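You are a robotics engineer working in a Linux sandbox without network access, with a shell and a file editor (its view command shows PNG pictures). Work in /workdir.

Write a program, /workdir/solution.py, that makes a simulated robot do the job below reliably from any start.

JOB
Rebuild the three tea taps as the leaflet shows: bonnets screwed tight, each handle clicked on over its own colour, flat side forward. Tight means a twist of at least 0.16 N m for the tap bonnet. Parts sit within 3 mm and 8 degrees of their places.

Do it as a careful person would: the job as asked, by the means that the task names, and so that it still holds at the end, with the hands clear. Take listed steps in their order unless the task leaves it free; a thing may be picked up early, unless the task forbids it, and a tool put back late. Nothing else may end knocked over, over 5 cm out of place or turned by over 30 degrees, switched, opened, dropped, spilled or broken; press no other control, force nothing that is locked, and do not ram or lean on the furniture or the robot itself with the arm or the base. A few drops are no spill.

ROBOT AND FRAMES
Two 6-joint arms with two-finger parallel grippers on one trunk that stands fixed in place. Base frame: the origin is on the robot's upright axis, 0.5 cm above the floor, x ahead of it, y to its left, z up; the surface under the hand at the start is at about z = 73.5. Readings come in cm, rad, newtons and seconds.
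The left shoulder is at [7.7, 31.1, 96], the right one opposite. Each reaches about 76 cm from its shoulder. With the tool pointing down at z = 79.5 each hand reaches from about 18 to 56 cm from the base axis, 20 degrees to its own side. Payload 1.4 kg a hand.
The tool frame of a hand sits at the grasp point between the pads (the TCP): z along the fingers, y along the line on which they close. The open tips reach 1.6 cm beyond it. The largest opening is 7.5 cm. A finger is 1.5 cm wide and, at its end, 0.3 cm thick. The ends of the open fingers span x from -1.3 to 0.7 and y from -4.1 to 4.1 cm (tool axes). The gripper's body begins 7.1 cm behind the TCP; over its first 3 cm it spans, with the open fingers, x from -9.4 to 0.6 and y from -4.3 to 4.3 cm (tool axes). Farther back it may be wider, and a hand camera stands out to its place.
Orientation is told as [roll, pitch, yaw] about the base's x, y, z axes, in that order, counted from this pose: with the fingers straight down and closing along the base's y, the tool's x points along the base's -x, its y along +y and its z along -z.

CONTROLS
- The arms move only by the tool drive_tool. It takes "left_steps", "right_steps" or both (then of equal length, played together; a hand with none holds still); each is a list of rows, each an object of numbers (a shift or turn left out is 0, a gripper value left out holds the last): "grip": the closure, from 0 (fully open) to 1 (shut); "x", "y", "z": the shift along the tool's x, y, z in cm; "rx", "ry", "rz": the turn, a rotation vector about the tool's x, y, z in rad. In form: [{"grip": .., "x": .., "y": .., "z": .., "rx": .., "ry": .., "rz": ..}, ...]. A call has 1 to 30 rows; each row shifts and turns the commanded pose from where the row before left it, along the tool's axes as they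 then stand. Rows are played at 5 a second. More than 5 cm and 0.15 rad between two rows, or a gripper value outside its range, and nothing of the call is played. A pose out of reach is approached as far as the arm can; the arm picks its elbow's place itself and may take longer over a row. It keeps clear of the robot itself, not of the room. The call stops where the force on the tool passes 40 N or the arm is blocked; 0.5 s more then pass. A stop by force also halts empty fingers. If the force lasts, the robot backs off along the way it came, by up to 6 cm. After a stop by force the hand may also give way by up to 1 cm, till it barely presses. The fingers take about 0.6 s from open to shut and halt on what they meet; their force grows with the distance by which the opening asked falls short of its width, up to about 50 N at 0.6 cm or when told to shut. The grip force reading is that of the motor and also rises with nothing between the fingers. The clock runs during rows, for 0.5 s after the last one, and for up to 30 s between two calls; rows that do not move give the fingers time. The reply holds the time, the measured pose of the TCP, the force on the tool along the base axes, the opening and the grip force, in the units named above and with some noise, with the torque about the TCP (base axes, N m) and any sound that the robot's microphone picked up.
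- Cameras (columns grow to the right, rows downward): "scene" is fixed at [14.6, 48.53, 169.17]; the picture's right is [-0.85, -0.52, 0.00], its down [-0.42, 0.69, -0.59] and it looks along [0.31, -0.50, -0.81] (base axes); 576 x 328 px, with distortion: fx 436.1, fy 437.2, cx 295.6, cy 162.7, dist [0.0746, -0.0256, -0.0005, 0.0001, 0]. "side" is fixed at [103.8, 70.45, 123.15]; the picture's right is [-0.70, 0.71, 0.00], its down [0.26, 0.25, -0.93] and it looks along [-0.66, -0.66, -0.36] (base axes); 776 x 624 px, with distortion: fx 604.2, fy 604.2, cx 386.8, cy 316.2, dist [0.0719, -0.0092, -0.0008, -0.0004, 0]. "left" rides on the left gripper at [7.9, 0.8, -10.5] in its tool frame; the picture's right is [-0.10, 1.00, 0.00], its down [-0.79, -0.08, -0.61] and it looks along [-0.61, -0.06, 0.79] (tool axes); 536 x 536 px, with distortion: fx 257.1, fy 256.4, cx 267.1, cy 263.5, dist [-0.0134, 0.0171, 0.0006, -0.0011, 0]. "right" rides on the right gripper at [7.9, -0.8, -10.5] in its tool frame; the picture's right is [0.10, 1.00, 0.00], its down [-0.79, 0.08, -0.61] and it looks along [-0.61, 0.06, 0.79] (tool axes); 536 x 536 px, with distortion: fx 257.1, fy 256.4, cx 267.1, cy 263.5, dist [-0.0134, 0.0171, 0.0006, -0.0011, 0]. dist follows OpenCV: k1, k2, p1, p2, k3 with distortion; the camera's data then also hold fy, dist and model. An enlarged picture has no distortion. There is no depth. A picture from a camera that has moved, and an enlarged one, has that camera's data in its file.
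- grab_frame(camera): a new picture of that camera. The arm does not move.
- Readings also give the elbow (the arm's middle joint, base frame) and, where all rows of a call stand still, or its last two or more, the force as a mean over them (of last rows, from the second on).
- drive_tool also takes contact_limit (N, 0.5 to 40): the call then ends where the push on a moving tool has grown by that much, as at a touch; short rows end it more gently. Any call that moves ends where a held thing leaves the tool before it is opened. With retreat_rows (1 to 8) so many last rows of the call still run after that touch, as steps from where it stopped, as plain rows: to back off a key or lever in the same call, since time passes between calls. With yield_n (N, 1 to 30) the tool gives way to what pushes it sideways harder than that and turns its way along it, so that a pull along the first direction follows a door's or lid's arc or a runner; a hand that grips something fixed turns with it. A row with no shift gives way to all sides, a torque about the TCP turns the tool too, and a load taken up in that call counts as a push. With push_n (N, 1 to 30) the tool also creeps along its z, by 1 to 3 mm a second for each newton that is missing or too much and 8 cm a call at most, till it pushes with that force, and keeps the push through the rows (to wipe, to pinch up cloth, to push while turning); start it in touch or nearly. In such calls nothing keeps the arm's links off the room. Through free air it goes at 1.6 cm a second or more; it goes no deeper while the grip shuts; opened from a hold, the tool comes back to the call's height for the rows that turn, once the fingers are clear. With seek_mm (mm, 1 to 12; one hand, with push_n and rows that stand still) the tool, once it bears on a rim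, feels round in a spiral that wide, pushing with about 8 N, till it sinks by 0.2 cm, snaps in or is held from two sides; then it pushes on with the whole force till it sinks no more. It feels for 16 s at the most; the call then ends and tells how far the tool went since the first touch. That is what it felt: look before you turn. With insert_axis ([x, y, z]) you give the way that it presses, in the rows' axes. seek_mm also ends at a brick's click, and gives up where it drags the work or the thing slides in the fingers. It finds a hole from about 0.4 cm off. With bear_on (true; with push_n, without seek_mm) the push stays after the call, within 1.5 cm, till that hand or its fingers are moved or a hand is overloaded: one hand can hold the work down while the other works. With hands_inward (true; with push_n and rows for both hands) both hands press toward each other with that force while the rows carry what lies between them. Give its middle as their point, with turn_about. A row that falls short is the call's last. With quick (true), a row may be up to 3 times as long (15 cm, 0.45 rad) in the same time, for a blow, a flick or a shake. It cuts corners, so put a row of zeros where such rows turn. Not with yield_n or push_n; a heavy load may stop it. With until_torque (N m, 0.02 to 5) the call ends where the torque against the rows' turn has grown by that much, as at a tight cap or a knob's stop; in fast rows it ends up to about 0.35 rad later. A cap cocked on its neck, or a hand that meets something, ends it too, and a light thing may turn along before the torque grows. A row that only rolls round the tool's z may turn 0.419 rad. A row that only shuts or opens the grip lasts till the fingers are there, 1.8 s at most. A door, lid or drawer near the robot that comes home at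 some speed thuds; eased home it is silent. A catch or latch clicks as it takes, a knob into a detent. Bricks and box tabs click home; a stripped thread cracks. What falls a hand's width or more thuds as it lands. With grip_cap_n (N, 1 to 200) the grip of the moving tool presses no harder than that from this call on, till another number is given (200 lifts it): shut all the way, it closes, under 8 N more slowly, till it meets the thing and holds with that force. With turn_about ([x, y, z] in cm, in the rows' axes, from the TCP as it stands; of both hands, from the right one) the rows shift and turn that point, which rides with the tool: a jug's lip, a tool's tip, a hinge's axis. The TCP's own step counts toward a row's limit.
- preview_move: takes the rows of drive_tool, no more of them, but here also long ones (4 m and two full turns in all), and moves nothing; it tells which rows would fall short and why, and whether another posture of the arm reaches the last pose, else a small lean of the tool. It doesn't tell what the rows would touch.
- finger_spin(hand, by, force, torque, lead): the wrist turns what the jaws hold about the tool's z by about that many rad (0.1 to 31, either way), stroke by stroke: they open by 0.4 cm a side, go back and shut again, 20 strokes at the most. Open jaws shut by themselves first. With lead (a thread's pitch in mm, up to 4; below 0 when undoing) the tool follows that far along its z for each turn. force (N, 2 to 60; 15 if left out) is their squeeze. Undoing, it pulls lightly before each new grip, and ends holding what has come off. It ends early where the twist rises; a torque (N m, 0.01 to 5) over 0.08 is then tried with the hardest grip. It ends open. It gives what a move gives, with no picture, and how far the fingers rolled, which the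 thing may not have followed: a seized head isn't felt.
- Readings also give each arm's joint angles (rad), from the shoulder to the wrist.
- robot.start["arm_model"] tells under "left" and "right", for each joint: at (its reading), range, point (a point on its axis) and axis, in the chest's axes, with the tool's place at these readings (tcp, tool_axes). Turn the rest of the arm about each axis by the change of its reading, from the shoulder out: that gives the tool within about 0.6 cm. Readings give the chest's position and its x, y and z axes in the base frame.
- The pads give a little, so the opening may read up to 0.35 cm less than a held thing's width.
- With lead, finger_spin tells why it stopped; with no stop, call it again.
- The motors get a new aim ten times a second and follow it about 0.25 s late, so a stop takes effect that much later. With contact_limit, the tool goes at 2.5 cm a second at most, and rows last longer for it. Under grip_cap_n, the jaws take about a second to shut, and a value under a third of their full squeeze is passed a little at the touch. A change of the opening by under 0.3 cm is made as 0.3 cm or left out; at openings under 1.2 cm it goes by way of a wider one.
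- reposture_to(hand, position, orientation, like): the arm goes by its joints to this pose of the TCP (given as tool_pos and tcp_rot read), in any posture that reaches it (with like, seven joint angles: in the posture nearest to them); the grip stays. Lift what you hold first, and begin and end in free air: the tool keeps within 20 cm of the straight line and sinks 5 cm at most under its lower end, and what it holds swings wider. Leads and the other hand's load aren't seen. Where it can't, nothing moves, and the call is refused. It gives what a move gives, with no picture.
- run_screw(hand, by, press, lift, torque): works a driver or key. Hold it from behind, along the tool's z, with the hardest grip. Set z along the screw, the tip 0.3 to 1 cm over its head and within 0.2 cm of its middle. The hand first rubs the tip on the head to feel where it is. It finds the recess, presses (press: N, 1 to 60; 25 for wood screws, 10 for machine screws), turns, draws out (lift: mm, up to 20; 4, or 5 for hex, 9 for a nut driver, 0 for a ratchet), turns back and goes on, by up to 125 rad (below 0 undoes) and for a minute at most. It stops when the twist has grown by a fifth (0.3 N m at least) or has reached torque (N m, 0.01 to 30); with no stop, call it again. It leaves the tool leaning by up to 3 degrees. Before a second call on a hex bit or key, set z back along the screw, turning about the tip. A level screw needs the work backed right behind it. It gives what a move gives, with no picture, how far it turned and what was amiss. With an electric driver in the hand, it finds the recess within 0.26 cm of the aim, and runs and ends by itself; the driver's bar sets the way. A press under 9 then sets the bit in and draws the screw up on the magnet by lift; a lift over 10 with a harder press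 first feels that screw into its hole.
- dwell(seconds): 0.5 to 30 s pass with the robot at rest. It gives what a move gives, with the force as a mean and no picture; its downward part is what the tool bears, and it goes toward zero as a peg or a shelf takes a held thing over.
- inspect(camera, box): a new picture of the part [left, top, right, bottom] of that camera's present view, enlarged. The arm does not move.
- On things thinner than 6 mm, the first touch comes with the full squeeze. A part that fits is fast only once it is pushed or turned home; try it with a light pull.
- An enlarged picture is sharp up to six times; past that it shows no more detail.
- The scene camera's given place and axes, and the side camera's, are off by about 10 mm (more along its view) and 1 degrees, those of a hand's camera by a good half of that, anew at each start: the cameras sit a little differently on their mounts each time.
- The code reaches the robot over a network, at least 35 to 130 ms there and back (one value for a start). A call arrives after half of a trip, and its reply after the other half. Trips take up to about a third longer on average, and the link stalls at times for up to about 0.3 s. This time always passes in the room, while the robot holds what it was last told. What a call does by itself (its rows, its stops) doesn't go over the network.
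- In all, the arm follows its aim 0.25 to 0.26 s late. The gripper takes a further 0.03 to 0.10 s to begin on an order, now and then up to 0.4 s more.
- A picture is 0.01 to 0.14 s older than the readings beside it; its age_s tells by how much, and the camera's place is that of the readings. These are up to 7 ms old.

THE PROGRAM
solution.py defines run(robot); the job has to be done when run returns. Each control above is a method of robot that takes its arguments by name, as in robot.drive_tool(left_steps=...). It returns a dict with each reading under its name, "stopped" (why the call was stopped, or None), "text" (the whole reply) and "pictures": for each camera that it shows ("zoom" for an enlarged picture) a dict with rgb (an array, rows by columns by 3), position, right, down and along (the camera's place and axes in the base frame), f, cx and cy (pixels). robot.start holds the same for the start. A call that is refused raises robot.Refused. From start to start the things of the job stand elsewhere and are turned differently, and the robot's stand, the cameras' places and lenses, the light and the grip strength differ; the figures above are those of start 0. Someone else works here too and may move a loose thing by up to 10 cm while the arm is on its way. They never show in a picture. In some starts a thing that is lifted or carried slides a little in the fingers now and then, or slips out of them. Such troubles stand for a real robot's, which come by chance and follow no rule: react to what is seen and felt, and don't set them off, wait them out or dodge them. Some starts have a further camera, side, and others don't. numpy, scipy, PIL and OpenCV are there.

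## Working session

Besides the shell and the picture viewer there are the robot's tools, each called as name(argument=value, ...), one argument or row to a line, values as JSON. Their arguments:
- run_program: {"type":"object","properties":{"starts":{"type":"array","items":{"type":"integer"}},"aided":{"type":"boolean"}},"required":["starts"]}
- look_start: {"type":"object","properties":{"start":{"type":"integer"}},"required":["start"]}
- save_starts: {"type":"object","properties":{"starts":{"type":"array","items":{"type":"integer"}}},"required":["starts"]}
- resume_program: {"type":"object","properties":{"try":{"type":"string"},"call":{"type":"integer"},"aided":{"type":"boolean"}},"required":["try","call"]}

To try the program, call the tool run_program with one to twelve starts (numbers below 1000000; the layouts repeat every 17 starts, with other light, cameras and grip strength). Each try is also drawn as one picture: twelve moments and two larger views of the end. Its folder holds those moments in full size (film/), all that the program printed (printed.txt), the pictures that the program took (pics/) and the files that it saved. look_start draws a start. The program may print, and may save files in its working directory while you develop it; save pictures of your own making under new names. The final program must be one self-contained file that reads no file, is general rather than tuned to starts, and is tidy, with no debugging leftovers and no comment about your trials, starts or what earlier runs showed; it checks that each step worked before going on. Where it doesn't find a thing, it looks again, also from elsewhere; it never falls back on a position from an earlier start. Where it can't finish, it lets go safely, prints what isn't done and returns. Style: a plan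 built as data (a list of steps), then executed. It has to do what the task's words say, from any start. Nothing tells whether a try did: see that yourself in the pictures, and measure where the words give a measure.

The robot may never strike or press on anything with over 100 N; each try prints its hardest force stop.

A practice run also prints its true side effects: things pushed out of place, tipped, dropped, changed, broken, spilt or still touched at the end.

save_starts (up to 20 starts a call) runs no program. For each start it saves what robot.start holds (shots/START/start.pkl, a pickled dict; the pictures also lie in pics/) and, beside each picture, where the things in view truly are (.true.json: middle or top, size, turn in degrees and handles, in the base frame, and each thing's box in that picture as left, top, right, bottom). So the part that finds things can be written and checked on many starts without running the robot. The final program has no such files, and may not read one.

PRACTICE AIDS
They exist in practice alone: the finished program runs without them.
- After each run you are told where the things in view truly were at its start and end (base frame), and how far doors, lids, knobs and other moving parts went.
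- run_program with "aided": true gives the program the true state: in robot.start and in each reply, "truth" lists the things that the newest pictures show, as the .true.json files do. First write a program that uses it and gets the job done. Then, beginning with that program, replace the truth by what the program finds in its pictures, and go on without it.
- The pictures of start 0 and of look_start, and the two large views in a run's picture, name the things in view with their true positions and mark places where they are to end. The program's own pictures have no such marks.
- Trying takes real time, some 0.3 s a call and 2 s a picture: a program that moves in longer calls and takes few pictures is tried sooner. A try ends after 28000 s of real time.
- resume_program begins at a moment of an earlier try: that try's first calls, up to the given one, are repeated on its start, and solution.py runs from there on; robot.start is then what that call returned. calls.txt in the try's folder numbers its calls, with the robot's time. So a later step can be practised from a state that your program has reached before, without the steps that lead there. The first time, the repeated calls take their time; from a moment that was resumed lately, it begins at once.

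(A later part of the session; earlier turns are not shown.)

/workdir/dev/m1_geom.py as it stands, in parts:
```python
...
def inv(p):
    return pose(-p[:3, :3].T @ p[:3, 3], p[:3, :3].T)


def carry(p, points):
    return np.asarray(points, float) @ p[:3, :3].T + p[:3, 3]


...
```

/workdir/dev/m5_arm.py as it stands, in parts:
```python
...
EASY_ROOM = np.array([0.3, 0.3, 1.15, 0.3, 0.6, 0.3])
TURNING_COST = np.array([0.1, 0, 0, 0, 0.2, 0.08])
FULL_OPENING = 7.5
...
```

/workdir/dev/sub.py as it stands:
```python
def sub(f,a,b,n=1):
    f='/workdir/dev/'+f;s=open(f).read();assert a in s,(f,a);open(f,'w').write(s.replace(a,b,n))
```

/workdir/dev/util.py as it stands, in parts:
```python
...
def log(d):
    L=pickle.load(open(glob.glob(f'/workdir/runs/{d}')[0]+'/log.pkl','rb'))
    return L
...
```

```bash
cd /workdir/dev && python3 - <<'E'
from sub import sub
sub('m5_arm.py','TURNING_COST = np.array([0.1, 0, 0, 0, 0.2, 0.08])','TURNING_COST = np.array([0.3, 0, 0, 0, 0.2, 0.08])')
E
python3 build.py dev; OMP_NUM_THREADS=1 python3 dry.py 1 & OMP_NUM_THREADS=1 python3 dry.py 7; wait
```

```text
7 plr t38 y74/26 e1.2/1.6 | pll t28 y74/-34 e2.4/1.1 | pll t18 y-6/-24 e2.4/1.2 | str t43 y64/26 e1.1/1.7 | stl t28 y-6/-34 e2.4/1.1 | stl t18 y4/-24 e2.2/1.1 | spl t43 y-36/-44 e2.3/1.1 | spl t28 y-6/-34 e2.1/1.1 | spl t23 y4/-24 e2.0/1.3 | bor t43 y8/46 e2.1/1.1 | Tl t23 y16 | bor t33 y8/36 e1.9/1.2 | Tl t38 y6 | bor t28 y28/26 e1.8/1.3 | Tr t33 y76 | har t48 y8/26 e1.7/1.1 | Cl t28 | har t38 y8/16 e1.4/1.1 | Cr t43 | har t33 y8/16 e1.3/1.3 | Cr t33 24
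1 plr t33 y55/24 e1.1/1.9 | plr t43 y55/34 e1.1/1.9 | pll t28 y-15/-36 e2.1/1.2 | str t43 y55/24 e1.1/2.1 | stl t38 y-5/-46 e2.0/1.1 | stl t33 y-15/-36 e1.9/1.3 | spr t48 y25/24 e0.9/2.2 | spl t38 y-5/-46 e1.7/1.1 | spl t28 y-15/-36 e1.4/1.2 | bor t28 y25/44 e2.4/1.2 | Tr t33 y84 | bor t13 y15/24 e2.2/1.0 | Tr t23 y74 | bor t8 y-15/14 e2.1/1.2 | Tr t18 y64 | har t33 y-25/14 e2.1/1.1 | Cr t38 | har t23 y-25/4 e1.9/1.2 | Cr t28 | har t18 y-25/-6 e1.9/1.3 | Cr t18 25
```

run_program(
  starts=[0,1,3,12,34,15],
  aided=true,
)

```text
start 0: the program ran to its end; ended at 1494 s after 1407 calls; force stops 0; side effects: none; picture: runs/011_start0/film.png
truly, at the start (base frame, cm): rubber seat plug middle [45.0, 25.1, 75.7], turned -89.0 degrees; white stem middle [51.0, 25.2, 76.3], turned -89.0 degrees; steel spring middle [57.0, 25.2, 75.7], turned -89.0 degrees; rubber seat plug middle [45.1, 19.6, 75.7], turned -89.0 degrees; white stem middle [51.1, 19.7, 76.3], turned -89.0 degrees; steel spring middle [57.1, 19.7, 75.7], turned -89.0 degrees; rubber seat plug middle [45.1, 14.1, 75.7], turned -89.0 degrees; white stem middle [51.1, 14.2, 76.3], turned -89.0 degrees; steel spring middle [57.1, 14.2, 75.7], turned -89.0 degrees; tap bonnet middle [50.8, -27.1, 75.8], turned -61.0 degrees; red tap handle middle [61.7, -27.3, 77.5], turned -61.0 degrees; tap bonnet middle [53.4, -31.9, 75.8], turned -61.0 degrees; yellow tap handle middle [64.4, -32.1, 77.5], turned -61.0 degrees; tap bonnet middle [56.0, -36.7, 75.8], turned -61.0 degrees; green tap handle middle [59.1, -22.5, 77.5], turned -61.0 degrees; kitchen roll middle [60.6, 46.2, 85.0], turned -91.0 degrees
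truly, at the end (base frame, cm): rubber seat plug middle [50.3, -3.6, 81.5], turned -112.0 degrees; white stem middle [50.3, -3.6, 84.2], turned -124.0 degrees; steel spring middle [50.4, -3.7, 83.8], turned -146.0 degrees; rubber seat plug middle [50.4, 5.9, 81.5], turned -101.0 degrees; white stem middle [50.5, 5.9, 84.1], turned -101.0 degrees; steel spring middle [33.9, -41.5, 74.3], turned 56.0 degrees; rubber seat plug middle [50.1, -13.2, 82.5], turned -110.0 degrees; white stem middle [51.1, 14.2, 76.3], turned -89.0 degrees; steel spring middle [50.6, 5.8, 83.8], turned -101.0 degrees; tap bonnet middle [50.4, 5.8, 83.8], turned -21.0 degrees; red tap handle middle [50.4, 5.8, 88.6], turned -90.0 degrees; tap bonnet middle [50.3, -3.7, 83.8], turned -31.0 degrees; yellow tap handle middle [50.3, -3.7, 88.6], turned -91.0 degrees; tap bonnet middle [56.0, -36.7, 75.8], turned -61.0 degrees; green tap handle middle [59.1, -22.5, 77.5], turned -61.0 degrees; blue drain board middle [51.0, 19.7, 74.1], turned -89.0 degrees
the plug sticks in the green tap
Not done: 7

start 1: the program ran to its end; ended at 984 s after 927 calls; force stops 0; side effects: none; picture: runs/011_start1/film.png
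truly, at the start (base frame, cm): rubber seat plug middle [46.1, 24.6, 75.3], turned -95.0 degrees; white stem middle [52.1, 24.1, 75.9], turned -95.0 degrees; steel spring middle [58.0, 23.5, 75.3], turned -95.0 degrees; rubber seat plug middle [45.6, 19.2, 75.3], turned -95.0 degrees; white stem middle [51.5, 18.6, 75.9], turned -95.0 degrees; steel spring middle [57.5, 18.0, 75.3], turned -95.0 degrees; rubber seat plug middle [45.0, 13.7, 75.3], turned -95.0 degrees; white stem middle [51.0, 13.1, 75.9], turned -95.0 degrees; steel spring middle [57.0, 12.6, 75.3], turned -95.0 degrees; tap bonnet middle [39.4, -31.0, 75.4], turned -115.0 degrees; red tap handle middle [45.7, -40.0, 77.1], turned -115.0 degrees; tap bonnet middle [37.1, -36.0, 75.4], turned -115.0 degrees; yellow tap handle middle [43.3, -45.0, 77.1], turned -115.0 degrees; tap bonnet middle [34.7, -41.0, 75.4], turned -115.0 degrees; green tap handle middle [48.0, -35.0, 77.1], turned -115.0 degrees; blue peg board middle [41.6, -38.1, 74.0], turned -115.0 degrees
truly, at the end (base frame, cm): rubber seat plug middle [50.8, -8.5, 81.2], turned -140.0 degrees; white stem middle [50.9, -8.4, 83.8], turned -153.0 degrees; steel spring middle [50.9, -8.4, 83.5], turned -67.0 degrees; rubber seat plug middle [52.0, 0.9, 82.8], turned -117.0 degrees; white stem middle [51.5, 18.6, 75.9], turned -95.0 degrees; steel spring middle [57.5, 18.0, 75.3], turned -95.0 degrees; rubber seat plug middle [49.7, -17.9, 81.9], turned -134.0 degrees; white stem middle [51.0, 13.1, 75.9], turned -95.0 degrees; steel spring middle [57.0, 12.6, 75.3], turned -95.0 degrees; tap bonnet middle [50.8, -8.5, 83.4], turned -107.0 degrees; red tap handle middle [45.7, -40.0, 77.1], turned -115.0 degrees; tap bonnet middle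 [37.1, -36.0, 75.4], turned -115.0 degrees; yellow tap handle middle [50.8, -8.5, 88.1], turned -97.0 degrees; tap bonnet middle [34.7, -41.0, 75.4], turned -115.0 degrees; green tap handle middle [48.0, -35.0, 77.1], turned -115.0 degrees; blue peg board middle [41.6, -38.1, 74.0], turned -115.0 degrees
the plug sticks in the green tap
the plug sticks in the red tap
Not done: 14

start 3: the program ran to its end; ended at 591 s after 610 calls; force stops 1, the hardest at 40 N; side effects: none; picture: runs/011_start3/film.png
truly, at the start (base frame, cm): rubber seat plug middle [42.5, 34.7, 76.1], turned -90.0 degrees; white stem middle [48.5, 34.7, 76.7], turned -90.0 degrees; steel spring middle [54.5, 34.7, 76.1], turned -90.0 degrees; rubber seat plug middle [42.5, 29.2, 76.1], turned -90.0 degrees; white stem middle [48.5, 29.2, 76.7], turned -90.0 degrees; steel spring middle [54.5, 29.2, 76.1], turned -90.0 degrees; rubber seat plug middle [42.5, 23.7, 76.1], turned -90.0 degrees; white stem middle [48.5, 23.7, 76.7], turned -90.0 degrees; steel spring middle [54.5, 23.7, 76.1], turned -90.0 degrees; tap bonnet middle [55.1, -22.3, 76.2], turned -52.0 degrees; red tap handle middle [66.0, -20.8, 77.9], turned -52.0 degrees; tap bonnet middle [58.5, -26.6, 76.2], turned -52.0 degrees; yellow tap handle middle [69.3, -25.1, 77.9], turned -52.0 degrees; tap bonnet middle [61.9, -31.0, 76.2], turned -52.0 degrees; green tap handle middle [62.6, -16.5, 77.9], turned -52.0 degrees; kitchen roll middle [53.5, 54.5, 85.4], turned -83.0 degrees
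truly, at the end (base frame, cm): rubber seat plug middle [51.3, -5.7, 82.6], turned -162.0 degrees; white stem middle [48.5, 34.7, 76.7], turned -90.0 degrees; steel spring middle [54.5, 34.7, 76.1], turned -90.0 degrees; rubber seat plug middle [50.2, 3.7, 83.4], turned -123.0 degrees; white stem middle [48.5, 29.2, 76.7], turned -90.0 degrees; steel spring middle [54.5, 29.2, 76.1], turned -90.0 degrees; rubber seat plug middle [49.0, 13.1, 82.8], turned -93.0 degrees; white stem middle [48.5, 23.7, 76.7], turned -90.0 degrees; steel spring middle [54.5, 23.7, 76.1], turned -90.0 degrees; tap bonnet middle [55.1, -22.3, 76.2], turned -52.0 degrees; red tap handle middle [66.0, -20.8, 77.9], turned -52.0 degrees; tap bonnet middle [58.5, -26.6, 76.2], turned -52.0 degrees; yellow tap handle middle [69.3, -25.1, 77.9], turned -52.0 degrees; tap bonnet middle [61.9, -31.0, 76.2], turned -52.0 degrees; green tap handle middle [62.6, -16.5, 77.9], turned -52.0 degrees; blue drain board middle [48.5, 29.2, 74.5], turned -90.0 degrees
the plug sticks in the green tap
the plug sticks in the yellow tap
the plug sticks in the red tap
Not done: 21

start 12: the program ran to its end; ended at 757 s after 771 calls; force stops 0; side effects: none; picture: runs/011_start12/film.png
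truly, at the start (base frame, cm): rubber seat plug middle [53.2, 30.0, 76.2], turned -73.0 degrees; white stem middle [58.9, 31.8, 76.9], turned -73.0 degrees; steel spring middle [64.6, 33.6, 76.2], turned -73.0 degrees; rubber seat plug middle [54.9, 24.8, 76.2], turned -73.0 degrees; white stem middle [60.6, 26.6, 76.9], turned -73.0 degrees; steel spring middle [66.3, 28.4, 76.2], turned -73.0 degrees; rubber seat plug middle [56.5, 19.5, 76.2], turned -73.0 degrees; white stem middle [62.2, 21.3, 76.9], turned -73.0 degrees; steel spring middle [67.9, 23.1, 76.2], turned -73.0 degrees; tap bonnet middle [37.6, -25.7, 76.3], turned -89.0 degrees; red tap handle middle [47.2, -31.0, 78.0], turned -89.0 degrees; tap bonnet middle [37.7, -31.2, 76.3], turned -89.0 degrees; yellow tap handle middle [47.3, -36.5, 78.0], turned -89.0 degrees; tap bonnet middle [37.8, -36.7, 76.3], turned -89.0 degrees; green tap handle middle [47.1, -25.5, 78.0], turned -89.0 degrees; kitchen roll middle [58.8, 47.5, 85.5], turned -89.0 degrees
truly, at the end (base frame, cm): rubber seat plug middle [50.5, -2.7, 83.0], turned -118.0 degrees; white stem middle [58.9, 31.8, 76.9], turned -73.0 degrees; steel spring middle [64.7, 33.6, 76.2], turned -73.0 degrees; rubber seat plug middle [50.7, -12.2, 83.6], turned -111.0 degrees; white stem middle [60.6, 26.6, 76.9], turned -73.0 degrees; steel spring middle [66.3, 28.4, 76.2], turned -73.0 degrees; rubber seat plug middle [50.3, 6.8, 83.1], turned -90.0 degrees; white stem middle [62.2, 21.3, 76.9], turned -73.0 degrees; steel spring middle [67.9, 23.1, 76.2], turned -73.0 degrees; tap bonnet middle [37.6, -25.7, 76.3], turned -89.0 degrees; red tap handle middle [47.2, -31.0, 78.0], turned -89.0 degrees; tap bonnet middle [37.7, -31.2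, 76.3], turned -89.0 degrees; yellow tap handle middle [47.3, -36.5, 78.0], turned -89.0 degrees; tap bonnet middle [37.8, -36.7, 76.3], turned -89.0 degrees; green tap handle middle [47.1, -25.5, 78.0], turned -89.0 degrees; blue peg board middle [42.7, -31.1, 74.9], turned -89.0 degrees
the plug sticks in the green tap
the plug sticks in the yellow tap
the plug sticks in the red tap
Not done: 21

start 34: the program ran to its end; ended at 660 s after 621 calls; force stops 0; side effects: none; picture: runs/011_start34/film.png
truly, at the start (base frame, cm): rubber seat plug middle [45.0, 25.1, 75.6], turned -89.0 degrees; white stem middle [51.0, 25.2, 76.2], turned -89.0 degrees; steel spring middle [57.0, 25.2, 75.6], turned -89.0 degrees; rubber seat plug middle [45.1, 19.6, 75.6], turned -89.0 degrees; white stem middle [51.1, 19.7, 76.2], turned -89.0 degrees; steel spring middle [57.1, 19.7, 75.6], turned -89.0 degrees; rubber seat plug middle [45.1, 14.1, 75.6], turned -89.0 degrees; white stem middle [51.1, 14.2, 76.2], turned -89.0 degrees; steel spring middle [57.1, 14.2, 75.6], turned -89.0 degrees; tap bonnet middle [50.8, -27.1, 75.7], turned -61.0 degrees; red tap handle middle [61.7, -27.3, 77.4], turned -61.0 degrees; tap bonnet middle [53.4, -31.9, 75.7], turned -61.0 degrees; yellow tap handle middle [64.4, -32.1, 77.4], turned -61.0 degrees; tap bonnet middle [56.0, -36.7, 75.7], turned -61.0 degrees; green tap handle middle [59.1, -22.5, 77.4], turned -61.0 degrees; kitchen roll middle [60.6, 46.2, 84.9], turned -91.0 degrees
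truly, at the end (base frame, cm): rubber seat plug middle [50.3, -3.6, 82.1], turned -119.0 degrees; white stem middle [51.0, 25.2, 76.2], turned -89.0 degrees; steel spring middle [57.0, 25.2, 75.6], turned -89.0 degrees; rubber seat plug middle [50.4, 5.8, 82.2], turned -101.0 degrees; white stem middle [51.1, 19.7, 76.2], turned -89.0 degrees; steel spring middle [57.1, 19.7, 75.6], turned -89.0 degrees; rubber seat plug middle [50.1, -13.2, 82.2], turned -110.0 degrees; white stem middle [51.1, 14.2, 76.2], turned -89.0 degrees; steel spring middle [57.1, 14.2, 75.6], turned -89.0 degrees; tap bonnet middle [50.8, -27.1, 75.7], turned -61.0 degrees; red tap handle middle [61.7, -27.3, 77.4], turned -61.0 degrees; tap bonnet middle [53.4, -31.9, 75.7], turned -61.0 degrees; yellow tap handle middle [64.4, -32.1, 77.4], turned -61.0 degrees; tap bonnet middle [56.0, -36.7, 75.7], turned -61.0 degrees; green tap handle middle [59.1, -22.5, 77.4], turned -61.0 degrees; blue drain board middle [51.1, 19.7, 74.0], turned -89.0 degrees
the plug sticks in the green tap
the plug sticks in the yellow tap
the plug sticks in the red tap
Not done: 21

start 15: the program ran to its end; ended at 1263 s after 1276 calls; force stops 0; side effects: none; picture: runs/011_start15/film.png
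truly, at the start (base frame, cm): rubber seat plug middle [50.6, 37.0, 75.2], turned -117.0 degrees; white stem middle [55.9, 34.2, 75.8], turned -117.0 degrees; steel spring middle [61.3, 31.5, 75.2], turned -117.0 degrees; rubber seat plug middle [48.1, 32.1, 75.2], turned -117.0 degrees; white stem middle [53.4, 29.3, 75.8], turned -117.0 degrees; steel spring middle [58.7, 26.6, 75.2], turned -117.0 degrees; rubber seat plug middle [45.6, 27.2, 75.2], turned -117.0 degrees; white stem middle [50.9, 24.5, 75.8], turned -117.0 degrees; steel spring middle [56.2, 21.7, 75.2], turned -117.0 degrees; tap bonnet middle [55.4, -23.4, 75.3], turned -93.0 degrees; red tap handle middle [64.7, -29.3, 77.0], turned -93.0 degrees; tap bonnet middle [55.2, -28.9, 75.3], turned -93.0 degrees; yellow tap handle middle [64.4, -34.8, 77.0], turned -93.0 degrees; tap bonnet middle [55.0, -34.4, 75.3], turned -93.0 degrees; green tap handle middle [64.9, -23.8, 77.0], turned -93.0 degrees; kitchen roll middle [56.7, 49.9, 84.5], turned -86.0 degrees
truly, at the end (base frame, cm): rubber seat plug middle [50.8, -10.1, 81.1], turned -175.0 degrees; white stem middle [50.9, -10.0, 83.8], turned 177.0 degrees; rubber seat plug middle [50.3, -0.6, 81.8], turned -158.0 degrees; white stem middle [49.7, 8.9, 83.6], turned -27.0 degrees; steel spring middle [49.6, 8.9, 83.3], turned 46.0 degrees; rubber seat plug middle [49.7, 8.9, 81.0], turned -136.0 degrees; white stem middle [50.9, 24.5, 75.8], turned -117.0 degrees; steel spring middle [56.2, 21.7, 75.2], turned -117.0 degrees; tap bonnet middle [55.4, -23.4, 75.3], turned -93.0 degrees; red tap handle middle [49.7, 8.9, 88.1], turned -86.0 degrees; tap bonnet middle [49.7, 8.9, 83.3], turned -50.0 degrees; yellow tap handle middle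 [64.4, -34.8, 77.0], turned -93.0 degrees; tap bonnet middle [50.8, -10.1, 83.3], turned -51.0 degrees; green tap handle middle [50.8, -10.1, 88.1], turned -87.0 degrees; blue drain board middle [53.4, 29.3, 73.6], turned -117.0 degrees; kitchen roll middle [56.7, 49.9, 84.5], turned -86.0 degrees
the plug sticks in the yellow tap
Not done: 7
```

```bash
cd /workdir; grep -v -E 'look|servo' runs/011_start34/out.txt | cut -c1-190 | head -100
```

```text
STEP 0 call 0 survey None None attempt 0
mount left [-0.87  0.02  0.93 -0.1   0.    0.08] 0.82
find 3 left drain board [0.64 0.33 0.48 0.39 0.21 0.21 0.16 0.16 0.37 0.22 0.25 0.28] 314
find 3 left stand [0.64 0.2  0.07] 386
mount right [-0.65  0.23  0.19  0.21 -0.29 -0.51] 0.78
find 8 right peg board [0.7  0.26 0.28 0.24 0.18 0.21 0.21 0.23 0.2  0.17 0.26 0.14] 275
find 8 right stand [0.64 0.18 0.11] 424
colours ('green', 'red', 'yellow') [-0.25  0.23  0.03  0.47 -0.34 -0.13  0.34  0.12 -0.46]
SCENE 18
STEP 1 call 21 fit plug green attempt 0
   FETCH right 2 [38. 50.] 0.51
   examine 25 plug drain board 0.62 262 moved [-0.02 -0.03  0.02] [-0.03  0.   -0.  ] TRUE [45.1, 14.1, 75.6] tilt 0 yaw -89.0 d [ 0.3  0.2 -0.1]
   closed 30 2.12 [-0.02  0.01  0.09]
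   examine 32 plug right 0.40 175 moved [-0.01  0.05 -0.03] [-0.07 -0.14  0.  ] TRUE [45.1, 14.1, 75.6] tilt 0 yaw -89.0 d [ 0.3  0.2 -0. ]
   examine 36 plug right 0.44 218 moved [-0.02 -0.02  0.01] [0.25 0.32 0.01] TRUE [49.9, -13.3, 87.3] tilt 1 yaw -111.0 d [ 0.3  0.1 -0.5]
   examine 44 plug right 0.45 217 moved [-0.02 -0.02  0.01] [-0.05  0.    0.  ] TRUE [50.0, -13.2, 84.6] tilt 0 yaw -111.0 d [ 0.3  0.  -0.5]
      lower 47 0 [0.15 0.11 1.04] [0.4 0.3 1. ] 2.12
      lower 48 0 [-0.08  0.02  0.39] [-0.3  0.  -0.1] 2.12
      lower 49 0 [0.02 0.06 0.27] [-2.2 -0.9  2.2] 2.12
      lower 50 0 [0.02 0.06 0.28] [-1.4  0.2  3.1] 2.12
      lower 51 1.50 [0.02 0.04 0.25] [-1.4 -0.5  5.6] 2.12
      lower 52 3.00 [0.01 0.03 0.21] [-2.9 -0.9  7.1] 2.12
      lower 53 4.50 [-0.01  0.03  0.18] [-2.7  0.3  6.7] 2.12
   LOWERED plug green 0 0 0.27
   examine 56 plug right 0.44 141 moved [ 0.03  0.01 -0.01] [-0.18 -0.03 -0.  ] TRUE [50.1, -13.2, 83.6] tilt 0 yaw -111.0 d [ 0.4  0.1 -0.5]
   examine 60 plug stand 0.58 210 moved [0.02 0.03 0.02] [-0.06 -0.23  0.  ] TRUE [50.1, -13.2, 83.6] tilt 0 yaw -111.0 d [ 0.4  0.1 -0.4]
   NOW True [ 0.02 -9.47  9.18] 0.24 -19.91
   tint [ 0.61 -0.27 -0.34  0.62 -0.28 -0.34]
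STEP 2 call 62 seat plug green attempt 0
   EASIEST right [23. 20.] 0.06
      lower 69 0 [-0.04  0.07  2.72] [-0.9 -0.1  1.2] 0.00
      lower 70 0 [0.04 0.09 2.29] [0.3 1.2 1.2] 0.00
      lower 71 0 [0.12 0.08 2.12] [0.5 0.7 2.3] 0.00
      lower 72 0 [0.13 0.08 2.09] [-1.1 -0.1  2.5] 0.00
      lower 73 1.50 [0.09 0.1  2.05] [-0.9  0.1  4.1] 0.00
      lower 74 3.00 [0.19 0.08 1.9 ] [-2.5  0.3  5. ] 0.00
      lower 75 0 [0.21 0.09 1.93] [-1.5 -0.2  4.1] 0.00
      lower 76 1.50 [0.2  0.08 1.92] [0.1 0.  5.4] 0.00
      lower 77 3.00 [0.24 0.09 1.82] [-2.3  0.8  5.1] 0.00
      lower 78 4.50 [0.25 0.09 1.8 ] [-0.4 -0.7  5.9] 0.00
      lower 79 6.00 [0.26 0.11 1.68] [0.2 0.8 7.4] 0.00
      lower 80 0 [0.33 0.13 1.75] [-2.5 -0.8  2.5] 0.00
      lower 81 1.50 [0.32 0.12 1.75] [-0.6 -0.2  2.1] 0.00
      lower 82 3.00 [0.31 0.13 1.73] [-1.3  0.7  2.7] 0.00
      lower 83 4.50 [0.29 0.12 1.68] [0.4 0.5 6.1] 0.00
      lower 84 6.00 [0.27 0.12 1.63] [0.9 0.9 6.2] 0.00
      lower 85 7.50 [0.35 0.13 1.47] [-0.9 -0.4  7.8] 0.00
      lower 86 0 [0.43 0.17 1.53] [-3.1 -0.4  5.4] 0.00
      lower 87 1.50 [0.42 0.16 1.54] [-1.2 -0.3  4.6] 0.00
      lower 88 3.00 [0.4  0.16 1.52] [-0.2  0.2  5.8] 0.00
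      lower 89 4.50 [0.38 0.15 1.48] [0.  0.9 6.8] 0.00
      lower 90 6.00 [0.38 0.15 1.48] [1.4 0.3 9.1] 0.00
      lower 91 7.50 [0.34 0.13 1.43] [-1.9  0.6  9.2] 0.00
      lower 92 9.00 [0.35 0.13 1.42] [ 0.   0.  10.5] 0.00
      lower 93 10.50 [0.35 0.14 1.32] [-0.9  0.  11.6] 0.00
      lower 94 0 [0.44 0.17 1.35] [-3.  -0.2  3.7] 0.00
      lower 95 1.50 [0.41 0.2  1.36] [-0.7 -0.9  5.1] 0.00
      lower 96 3.00 [0.41 0.16 1.34] [-1.8  0.1  5. ] 0.00
      lower 97 4.50 [0.4  0.15 1.31] [-1.2  0.6  8.3] 0.00
      lower 98 6.00 [0.38 0.15 1.3 ] [0.3 0.8 8. ] 0.00
   POKED 1.39
TROUBLE 100 the plug sticks in the green tap
STEP 2 call 101 seat plug green attempt 1
   EASIEST right [23. 20.] 0.06
      lower 113 0 [ 0.03 -0.03  2.98] [-1.8 -0.8  0.4] 0.00
      lower 114 0 [ 0.08 -0.01  2.57] [ 1.5 -0.6  1.3] 0.00
      lower 115 0 [ 0.01 -0.03  2.28] [-0.5  0.2  0.3] 0.00
      lower 116 0 [ 0.08 -0.01  2.19] [-0.4  0.5  2.9] 0.00
      lower 117 1.50 [ 0.08 -0.02  2.16] [0.1 0.3 5. ] 0.00
      lower 118 3.00 [ 0.03 -0.03  2.15] [-0.5 -0.7  6.8] 0.00
      lower 119 4.50 [ 0.02 -0.04  2.07] [-1.6 -0.9 10.4] 0.00
      lower 120 6.00 [-0.   -0.05  2.05] [-2.6 -1.  10.2] 0.00
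      lower 121 7.50 [-0.02 -0.05  2.04] [ 0.1 -1.4 10.3] 0.00
      lower 122 9.00 [-0.6  -0.27  1.17] [-0.6 -0.3  9.2] 0.00
      lower 123 0 [-0.52 -0.23  1.25] [-3.5 -0.7  7.8] 0.00
      lower 124 1.50 [-0.52 -0.21  1.26] [-1.5 -0.7  8. ] 0.00
      lower 125 3.00 [-0.55 -0.23  1.22] [-3.3 -1.3  9.4] 0.00
      lower 126 4.50 [-0.55 -0.23  1.22] [-1.9 -0.7 10.3] 0.00
      lower 127 6.00 [-0.56 -0.23  1.17] [-1.8 -1.  10.8] 0.00
      lower 128 7.50 [-0.57 -0.27  1.13] [-3.  -1.2 13.2] 0.00
      lower 129 9.00 [-0.59 -0.27  1.11] [-1.8 -0.5 12.7] 0.00
      lower 130 10.50 [-0.59 -0.28  1.06] [-1.4 -1.1 16.1] 0.00
      lower 131 12.00 [-0.6  -0.28  1.03] [-1.2 -1.5 17.1] 0.00
      lower 132 13.50 [-0.6  -0.29  1.  ] [-2.9 -1.7 16.3] 0.00
   POKED 1.26
TROUBLE 134 the plug sticks in the green tap
STEP 2 call 135 seat plug green attempt 2
   EASIEST right [23. 20.] 0.06
      lower 149 0 [ 0.07 -0.01  3.02] [0.9 0.5 0. ] 0.00
      lower 150 0 [-0.   -0.04  2.75] [1.2 0.7 0.8] 0.00
      lower 151 0 [-0.07 -0.07  2.36] [-0.1 -0.3  0.9] 0.00
      lower 152 0 [ 0.   -0.04  1.97] [-0.9 -0.9  0.2] 0.00
      lower 153 0 [-0.05 -0.06  1.63] [1.1 0.2 0.1] 0.00
      lower 154 0 [-0.05 -0.06  1.36] [0.  0.3 1.6] 0.00
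      lower 155 0 [-0.06 -0.06  1.17] [-0.4  0.3  1.9] 0.00
      lower 156 0 [-0.05 -0.06  1.15] [-2.  -0.9  1.6] 0.00
      lower 157 1.50 [-0.07 -0.06  1.13] [-0.1 -1.   3.4] 0.00
      lower 158 3.00 [ 0.06 -0.05  0.84] [-1.8 -0.4  2.5] 0.00
      lower 159 0 [ 0.11 -0.02  0.89] [2.5 1.  3.5] 0.00
      lower 160 1.50 [ 0.15 -0.02  0.81] [ 0.2 -0.8  4.5] 0.00
```

```bash
cd /workdir && for s in 0 1 3 12 15 34; do echo "== $s"; grep -E 'TROUBLE|LOST|!!|END' runs/011_start$s/out.txt | grep -v sticks | cut -c1-170; done
```

```text
== 0
TROUBLE 558 the spring did not stay in the yellow tap
LOST spring [-0.    0.    9.38]
   !! 776 808.10 None thud
   !! 1324 1410.40 None snap
   !! 1391 1476.40 None snap
END calls 1407 cpu 109.17
== 1
   !! 911 966.70 None snap
END calls 927 cpu 71.99
== 3
   !! 552 533.80 stopped in row 1 (left hand): the force on the tool passed its limit at 40 N (the readings are from after the stop); the commanded pose is now the measur
END calls 610 cpu 38.50
== 12
END calls 771 cpu 42.80
== 15
   !! 1185 1179.90 None snap
   !! 1260 1247.60 None snap
END calls 1276 cpu 102.64
== 34
END calls 621 cpu 39.10
```

```bash
cd /workdir && for s in 0 1 3 12 15; do echo "== $s"; awk '/STEP.*fit stem/{exit} {print}' runs/011_start$s/out.txt | grep -E 'STEP|LOWERED|NOW|POKED|FETCH|plug stand' | sed -E 's/moved.*TRUE/TRUE/' | cut -c1-120 | tr '\n' ' ' | sed 's/STEP/\nSTEP/g; s/   */ /g'; echo; done; python3 - <<'E'
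import sys;sys.path.insert(0,'/workdir/dev')
from util import *
for run in ('010_start17','010_start0','009_start0'):
  L=log(run);print(run)
  for i,e in enumerate(L[:110]):
    if e['kind']=='pic' and e['truth']:
        T=[(t['name'][-4:],t['centre'],t['tilt']) for t in e['truth'] if t['centre'][2]>80 and abs(t['centre'][1])<8]
        if T: print(i,T)
E
```

```text
== 0

STEP 0 call 0 survey None None attempt 0 
STEP 1 call 21 fit plug green attempt 0 FETCH right 2 [38. 50.] 0.50 LOWERED plug green 0 0 0.31 examine 60 plug stand 0.57 222 TRUE [50.2, -13.2, 83.7] tilt 1 yaw -111.0 d [ 0.3 0.1 -0.4] NOW True [ 0.06 -9.51 9.14] 0.46 -19.96 
STEP 2 call 62 seat plug green attempt 0 POKED 1.27 
STEP 2 call 99 seat plug green attempt 1 POKED 0.84 
STEP 2 call 138 seat plug green attempt 2 POKED 0.80 
STEP 2 call 169 seat plug green attempt 3 POKED 0.82 
STEP 3 call 199 fit plug yellow attempt 0 FETCH left 0 [ 28. -10.] 0.44 LOWERED plug yellow 0 0 0.38 examine 237 plug stand 0.66 203 TRUE [50.3, -3.6, 83.8] tilt 0 yaw -121.0 d [ 0.4 0.1 -0.3] NOW True [0.03 0.03 9.2 ] 0.35 -30.03 
STEP 4 call 239 seat plug yellow attempt 0 POKED 1.53 
STEP 4 call 278 seat plug yellow attempt 1 POKED 1.31 
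STEP 4 call 313 seat plug yellow attempt 2 POKED 0.83 
STEP 4 call 357 seat plug yellow attempt 3 POKED -0.03 
STEP 5 call 398 fit plug red attempt 0 FETCH left 1 [ 23. -20.] 0.23 LOWERED plug red 0 0 0.07 examine 432 plug stand 0.09 169 TRUE [50.5, 5.9, 81.5] tilt 0 yaw -100.0 d [0.3 0.1 1.1] NOW False [0. 9.5 8.85] 0.00 -10.02 
STEP 6 call 434 seat plug red attempt 0 
== 1

STEP 0 call 0 survey None None attempt 0 
STEP 1 call 22 fit plug green attempt 0 FETCH right 2 [33. 70.] 0.47 LOWERED plug green 0 0 0.28 examine 62 plug stand 0.52 216 TRUE [49.6, -17.9, 83.3] tilt 0 yaw -137.0 d [ 0.6 -0.1 -0.9] NOW True [-0.02 -9.49 9.2 ] 0.39 -39.93 
STEP 2 call 64 seat plug green attempt 0 POKED 1.55 
STEP 2 call 97 seat plug green attempt 1 POKED 1.23 
STEP 2 call 135 seat plug green attempt 2 POKED 0.78 
STEP 2 call 181 seat plug green attempt 3 POKED 0.60 
STEP 3 call 221 fit plug yellow attempt 0 FETCH left 0 [33. 0.] 0.61 LOWERED plug yellow 0 0 0.34 examine 259 plug stand 0.62 212 TRUE [50.8, -8.5, 83.3] tilt 0 yaw -137.0 d [ 0.3 -0.3 0.2] NOW True [-0. -0.01 9.24] 0.48 -39.96 
STEP 4 call 261 seat plug yellow attempt 0 POKED 1.40 
STEP 4 call 307 seat plug yellow attempt 1 POKED 0.98 
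STEP 4 call 348 seat plug yellow attempt 2 POKED 0.37 
STEP 5 call 392 fit plug red attempt 0 FETCH left 1 [ 28. -10.] 0.33 LOWERED plug red 0 0 0.21 examine 428 plug stand 0.61 211 TRUE [52.0, 1.0, 83.3] tilt 0 yaw -117.0 d [ 0.3 -0.2 0.1] NOW True [0.02 9.56 9.25] 0.47 -19.93 
STEP 6 call 430 seat plug red attempt 0 POKED 1.70 
STEP 6 call 468 seat plug red attempt 1 POKED 1.52 
STEP 6 call 498 seat plug red attempt 2 POKED 1.49 
STEP 6 call 536 seat plug red attempt 3 POKED 1.39 
== 3

STEP 0 call 0 survey None None attempt 0 
STEP 1 call 21 fit plug green attempt 0 FETCH left 0 [33. 30.] 0.61 LOWERED plug green 0 0 0.37 examine 65 plug stand 0.65 218 TRUE [51.2, -5.8, 84.1] tilt 1 yaw -163.0 d [ 0.4 0.1 -0.2] NOW True [-0.01 -9.53 9.25] 0.60 -79.98 
STEP 2 call 67 seat plug green attempt 0 POKED 1.26 
STEP 2 call 104 seat plug green attempt 1 POKED 1.28 
STEP 2 call 142 seat plug green attempt 2 POKED 0.72 
STEP 2 call 190 seat plug green attempt 3 POKED 0.84 
STEP 3 call 227 fit plug yellow attempt 0 FETCH left 1 [23. 0.] 0.28 LOWERED plug yellow 0 0 0.25 examine 267 plug stand 0.60 205 TRUE [50.1, 3.8, 84.1] tilt 0 yaw -123.0 d [ 0.3 0.1 -0.2] NOW True [0.01 0.08 9.25] 0.24 -40.19 
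STEP 4 call 269 seat plug yellow attempt 0 POKED 1.62 
STEP 4 call 309 seat plug yellow attempt 1 POKED 1.61 
STEP 4 call 350 seat plug yellow attempt 2 POKED 1.35 
STEP 4 call 395 seat plug yellow attempt 3 POKED 1.29 
STEP 5 call 425 fit plug red attempt 0 FETCH left 2 [ 13. -10.] 0.12 LOWERED plug red 0 0 0.17 examine 459 plug stand 0.55 201 TRUE [48.9, 13.2, 84.1] tilt 1 yaw -93.0 d [ 0.2 0.1 -0.2] NOW True [-0.04 9.51 9.23] 1.12 -10.05 
STEP 6 call 461 seat plug red attempt 0 POKED 1.62 
STEP 6 call 494 seat plug red attempt 1 POKED 1.52 
STEP 6 call 525 seat plug red attempt 2 POKED 1.34 
STEP 6 call 565 seat plug red attempt 3 POKED 0.69 
== 12

STEP 0 call 0 survey None None attempt 0 
STEP 1 call 22 fit plug green attempt 0 FETCH left 1 [ 43. -30.] 0.55 LOWERED plug green 0 0 0.40 LOWERED plug green 0 0 0.44 LOWERED plug green 0.20 0 0.45 LOWERED plug green -0.20 0 0.53 LOWERED plug green 0 0.20 0.37 examine 191 plug stand 0.61 231 TRUE [50.8, -12.2, 84.2] tilt 1 yaw -109.0 d [0.3 0.1 0.2] NOW True [ 0.07 -9.45 9.22] 0.72 -19.96 
STEP 2 call 193 seat plug green attempt 0 POKED 1.32 
STEP 2 call 231 seat plug green attempt 1 POKED 1.37 
STEP 2 call 270 seat plug green attempt 2 POKED 1.25 
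STEP 2 call 303 seat plug green attempt 3 POKED 1.15 
STEP 3 call 348 fit plug yellow attempt 0 FETCH left 0 [ 33. -20.] 0.34 LOWERED plug yellow 0 0 0.31 examine 390 plug stand 0.66 225 TRUE [50.5, -2.6, 84.3] tilt 0 yaw -118.0 d [ 0.2 -0.1 -0.1] NOW True [0.01 0.06 9.27] 0.15 -29.98 
STEP 4 call 392 seat plug yellow attempt 0 POKED 1.40 
STEP 4 call 438 seat plug yellow attempt 1 POKED 1.60 
STEP 4 call 489 seat plug yellow attempt 2 POKED 1.08 
STEP 4 call 529 seat plug yellow attempt 3 POKED 0.86 
STEP 5 call 574 fit plug red attempt 0 FETCH left 2 [ 23. -30.] 0.20 LOWERED plug red 0 0 0.27 examine 613 plug stand 0.64 214 TRUE [50.3, 6.8, 84.3] tilt 0 yaw -89.0 d [ 0.2 0.1 -0.1] NOW True [0. 9.53 9.28] 0.19 0.03 
STEP 6 call 615 seat plug red attempt 0 POKED 1.65 
STEP 6 call 652 seat plug red attempt 1 POKED 1.56 
STEP 6 call 687 seat plug red attempt 2 POKED 1.13 
STEP 6 call 730 seat plug red attempt 3 POKED 0.93 
== 15

STEP 0 call 0 survey None None attempt 0 
STEP 1 call 21 fit plug green attempt 0 FETCH left 0 [43. 40.] 0.56 LOWERED plug green 0 0 0.35 examine 60 plug stand 0.65 217 TRUE [50.8, -10.1, 83.2] tilt 1 yaw -176.0 d [ 0.3 -0. 0.1] NOW True [-0.01 -9.53 9.23] 0.67 -89.95 
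STEP 2 call 62 seat plug green attempt 0 POKED 1.03 
STEP 2 call 101 seat plug green attempt 1 POKED 0.54 
STEP 2 call 145 seat plug green attempt 2 POKED 0.59 
STEP 2 call 180 seat plug green attempt 3 POKED 0.49 
STEP 3 call 215 fit plug yellow attempt 0 FETCH left 1 [28. 30.] 0.29 LOWERED plug yellow 0 0 0.30 examine 259 plug stand 0.63 205 TRUE [50.2, -0.5, 83.3] tilt 1 yaw -156.0 d [ 0.2 0. -0.1] NOW True [0.01 0.05 9.27] 0.61 -69.88 
STEP 4 call 261 seat plug yellow attempt 0 POKED 1.67 
STEP 4 call 300 seat plug yellow attempt 1 POKED 1.41 
STEP 4 call 338 seat plug yellow attempt 2 POKED 0.78 
STEP 4 call 381 seat plug yellow attempt 3 POKED 0.58 
STEP 5 call 417 fit plug red attempt 0 FETCH left 2 [18. 20.] 0.14 LOWERED plug red 0 0 -0.03 examine 447 plug stand 0.36 154 TRUE [49.6, 8.9, 81.0] tilt 0 yaw -137.0 d [0. 0.2 0.9] NOW True [-0.1 9.57 7.95] 2.86 -50.04 
STEP 6 call 449 seat plug red attempt 0 POKED 0.06 
010_start17
26 [('plug', [48.9, -4.2, 88.0], 1)]
27 [('plug', [48.9, -4.2, 88.0], 1)]
35 [('plug', [50.1, -3.9, 84.9], 0)]
38 [('plug', [50.2, -3.7, 84.9], 0)]
41 [('plug', [50.2, -3.6, 84.9], 0)]
42 [('plug', [50.2, -3.6, 84.9], 0)]
48 [('plug', [50.3, -3.6, 84.0], 0)]
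49 [('plug', [50.3, -3.6, 84.0], 0)]
53 [('plug', [50.3, -3.6, 84.0], 0)]
54 [('plug', [50.3, -3.6, 84.0], 0)]
56 [('plug', [50.3, -3.6, 84.0], 0)]
58 [('plug', [50.3, -3.6, 84.0], 0)]
59 [('plug', [50.3, -3.6, 84.0], 0)]
64 [('plug', [50.3, -3.6, 84.0], 0)]
66 [('plug', [50.3, -3.6, 84.0], 0)]
69 [('plug', [50.3, -3.6, 84.0], 0)]
70 [('plug', [50.3, -3.6, 84.0], 0)]
72 [('plug', [50.3, -3.6, 84.0], 0)]
74 [('plug', [50.3, -3.6, 84.0], 0), ('stem', [50.2, -3.5, 89.7], 1)]
75 [('plug', [50.3, -3.6, 84.0], 0), ('stem', [50.2, -3.5, 89.7], 1)]
79 [('plug', [50.3, -3.7, 81.8], 0), ('stem', [50.4, -3.7, 86.3], 0)]
80 [('plug', [50.3, -3.7, 81.8], 0), ('stem', [50.4, -3.7, 86.3], 0)]
87 [('plug', [50.3, -3.6, 81.8], 0), ('stem', [50.2, -3.6, 84.4], 0)]
88 [('plug', [50.3, -3.6, 81.8], 0), ('stem', [50.2, -3.6, 84.4], 0)]
92 [('plug', [50.3, -3.6, 81.8], 0), ('stem', [50.2, -3.6, 84.4], 0)]
93 [('plug', [50.3, -3.6, 81.8], 0), ('stem', [50.2, -3.6, 84.4], 0)]
95 [('plug', [50.3, -3.6, 81.8], 0), ('stem', [50.2, -3.6, 84.4], 0)]
98 [('plug', [50.3, -3.6, 81.8], 0), ('stem', [50.2, -3.6, 84.4], 0)]
99 [('plug', [50.3, -3.6, 81.8], 0), ('stem', [50.2, -3.6, 84.4], 0)]
102 [('plug', [50.3, -3.6, 81.8], 0), ('stem', [50.2, -3.6, 84.4], 0)]
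106 [('plug', [50.3, -3.6, 81.8], 0), ('stem', [50.2, -3.6, 84.4], 0)]
107 [('plug', [50.3, -3.6, 81.8], 0), ('stem', [50.2, -3.6, 84.4], 0)]
109 [('plug', [50.3, -3.6, 81.8], 0), ('stem', [50.2, -3.6, 84.4], 0)]
010_start0
28 [('plug', [49.3, -3.9, 87.6], 0)]
29 [('plug', [49.3, -3.9, 87.6], 0)]
36 [('plug', [50.1, -3.7, 84.8], 0)]
44 [('plug', [50.0, -3.7, 84.7], 0)]
50 [('plug', [50.2, -3.6, 84.7], 0)]
55 [('plug', [50.2, -3.5, 84.7], 0)]
56 [('plug', [50.2, -3.5, 84.7], 0)]
63 [('plug', [50.2, -3.6, 83.8], 0)]
64 [('plug', [50.2, -3.6, 83.8], 0)]
68 [('plug', [50.2, -3.6, 83.8], 0)]
69 [('plug', [50.2, -3.6, 83.8], 0)]
71 [('plug', [50.2, -3.6, 83.8], 0)]
73 [('plug', [50.2, -3.6, 83.8], 0)]
74 [('plug', [50.2, -3.6, 83.8], 0)]
78 [('plug', [50.2, -3.6, 83.8], 0)]
82 [('plug', [50.2, -3.6, 83.8], 0)]
83 [('plug', [50.2, -3.6, 83.8], 0)]
85 [('plug', [50.2, -3.6, 83.8], 0)]
87 [('plug', [50.2, -3.6, 83.8], 0), ('stem', [50.2, -3.6, 89.4], 1)]
88 [('plug', [50.2, -3.6, 83.8], 0), ('stem', [50.2, -3.6, 89.4], 1)]
97 [('plug', [50.3, -3.7, 83.7], 2), ('stem', [50.3, -3.7, 86.4], 1)]
106 [('plug', [50.3, -3.7, 83.7], 1), ('stem', [50.3, -3.7, 86.4], 0)]
009_start0
35 [('plug', [49.2, -3.8, 87.4], 1)]
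36 [('plug', [49.2, -3.8, 87.4], 1)]
41 [('plug', [50.0, -3.7, 84.9], 0)]
44 [('plug', [50.1, -3.6, 84.7], 0)]
45 [('plug', [50.1, -3.6, 84.7], 0)]
52 [('plug', [50.2, -3.6, 83.4], 0)]
53 [('plug', [50.2, -3.6, 83.4], 0)]
57 [('plug', [50.2, -3.6, 81.5], 0)]
58 [('plug', [50.2, -3.6, 81.5], 0)]
60 [('plug', [50.2, -3.6, 81.5], 0)]
63 [('plug', [50.2, -3.6, 81.5], 0)]
64 [('plug', [50.2, -3.6, 81.5], 0)]
72 [('plug', [50.2, -3.6, 81.5], 0)]
74 [('plug', [50.2, -3.6, 81.5], 0)]
75 [('plug', [50.2, -3.6, 81.5], 0)]
77 [('plug', [50.2, -3.6, 81.5], 0)]
79 [('plug', [50.2, -3.6, 81.5], 0), ('stem', [50.3, -3.5, 89.1], 0)]
80 [('plug', [50.2, -3.6, 81.5], 0), ('stem', [50.3, -3.5, 89.1], 0)]
89 [('plug', [50.2, -3.6, 81.5], 0), ('stem', [50.2, -3.6, 85.9], 0)]
98 [('plug', [50.2, -3.6, 81.5], 0), ('stem', [50.4, -3.7, 86.1], 1)]
102 [('plug', [50.2, -3.6, 81.5], 0), ('stem', [50.3, -3.6, 86.1], 1)]
103 [('plug', [50.2, -3.6, 81.5], 0), ('stem', [50.3, -3.6, 86.1], 1)]
```

```bash
cd /workdir && cat > tmp/q.py <<'E'
import sys;sys.path.insert(0,'/workdir/dev')
from util import *
from m4_vision import *
for run in ['009_start0','010_start0','010_start17']+['011_start%d'%s for s in (0,34,1,3,12,15)]:
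  L=log(run);print(run);seen={}
  z0=[t for e in L[:12] if e['kind']=='pic' for t in e['truth'] if 'bonnet' in t['name']][0]['foot_top_z'][0]-.8
  for i,e in enumerate(L):
    if e['kind']=='pic' and e['truth'] and 'stand' in e['places']:
        for t in e['truth']:
            if 'plug' in t['name'] and 6.5<t['centre'][2]-z0-1<9.6:
                y=round(carry(inv(e['places']['stand']),t['centre'])[1]/9.5);k=(round(t['centre'][2]-z0-1,1),t['tilt'],int(t['yaw']))
                s=seen.setdefault(y,[])
                if not s or s[-1][1]!=k: s.append((i,k))
  for y,s in seen.items(): print('  ',y,' '.join('%d:z%.1f,t%d,y%d'%(i,*k) for i,k in s[:12]))
E
OMP_NUM_THREADS=1 python3 tmp/q.py; python3 dev/v.py 011_start34 25 44 60 112 148 -n -h 420 -c 3
```

```text
009_start0
   0 52:z8.9,t0,y-109 57:z7.0,t0,y-117 240:z7.0,t0,y-118 278:z7.0,t0,y-120 282:z7.0,t0,y-122
010_start0
   0 63:z9.3,t0,y-109 97:z9.2,t2,y-109 106:z9.2,t1,y-109 115:z9.2,t0,y-109 153:z6.9,t0,y-109 154:z7.0,t0,y-109
010_start17
   0 48:z9.2,t0,y-106 79:z7.0,t0,y-122 87:z7.0,t0,y-121 237:z7.0,t0,y-128
011_start0
   -1 55:z9.2,t1,y-111 107:z8.5,t8,y-110 146:z8.1,t9,y-110 177:z8.0,t8,y-110
   0 232:z9.3,t0,y-121 286:z8.8,t15,y-120 321:z8.3,t11,y-123 365:z7.9,t8,y-124 400:z7.1,t7,y-124 468:z7.0,t0,y-124 553:z7.1,t1,y-113 554:z7.1,t1,y-112 557:z7.0,t2,y-111 625:z7.0,t1,y-111 652:z7.0,t1,y-110 774:z7.0,t3,y-112
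   1 427:z8.9,t0,y-100 431:z7.0,t0,y-100 508:z7.0,t0,y-101
011_start34
   -1 55:z9.2,t0,y-111 109:z8.8,t20,y-110 143:z8.2,t10,y-110 183:z7.8,t8,y-109 221:z7.8,t8,y-110
   0 259:z9.2,t1,y-120 263:z9.2,t0,y-120 312:z8.7,t11,y-119 346:z8.3,t12,y-118 382:z7.9,t9,y-119 406:z7.7,t8,y-119
   1 435:z9.2,t0,y-100 490:z8.8,t21,y-101 526:z8.1,t11,y-100 580:z7.8,t8,y-100
011_start1
   -1 57:z9.2,t0,y-137 105:z8.9,t16,y-137 143:z8.3,t13,y-135 189:z7.9,t8,y-136 223:z7.8,t5,y-134
   0 254:z9.2,t0,y-137 315:z8.7,t21,y-134 356:z7.8,t8,y-138 394:z7.5,t6,y-137 604:z7.4,t0,y-136 650:z7.4,t2,y-136 791:z7.3,t1,y-136 805:z7.3,t1,y-137 823:z7.2,t1,y-138 838:z7.1,t1,y-140 914:z7.1,t0,y-140
   1 423:z9.2,t0,y-117 476:z8.9,t12,y-117 506:z8.8,t12,y-117 544:z8.8,t12,y-116 571:z8.7,t12,y-117
011_start3
   -1 60:z9.2,t1,y-163 112:z8.8,t15,y-164 150:z8.3,t12,y-162 198:z8.0,t9,y-162 229:z7.7,t7,y-162
   0 262:z9.2,t0,y-123 317:z8.9,t10,y-123 358:z8.8,t10,y-123 403:z8.5,t4,y-122 426:z8.5,t6,y-123
   1 454:z9.2,t1,y-93 502:z8.9,t16,y-94 533:z8.8,t18,y-95 573:z8.2,t11,y-95
011_start12
   -1 79:z9.3,t1,y-109 186:z9.2,t1,y-109 239:z8.9,t9,y-109 278:z8.7,t13,y-110 311:z8.7,t14,y-110 350:z8.6,t10,y-111
   0 385:z9.3,t0,y-118 446:z8.7,t15,y-118 497:z8.4,t3,y-119 537:z8.3,t7,y-118 576:z8.0,t6,y-118
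   1 608:z9.3,t0,y-89 660:z8.9,t12,y-89 695:z8.5,t12,y-90 738:z8.2,t8,y-89
011_start15
   -1 55:z9.2,t1,y-176 109:z8.3,t10,y-178 153:z7.8,t6,y-175 188:z7.7,t5,y-174 217:z7.6,t5,y-174 510:z7.5,t0,y-172 527:z7.5,t1,y-172 551:z7.4,t0,y-172 565:z7.3,t0,y-172 652:z7.3,t1,y-172 662:z7.3,t2,y-172 679:z7.3,t0,y-172
   0 254:z9.3,t1,y-156 308:z8.8,t14,y-154 346:z8.3,t12,y-155 389:z7.8,t8,y-157 419:z7.8,t8,y-158
   1 442:z9.0,t0,y-137 446:z7.0,t0,y-137 781:z7.0,t0,y-136
```

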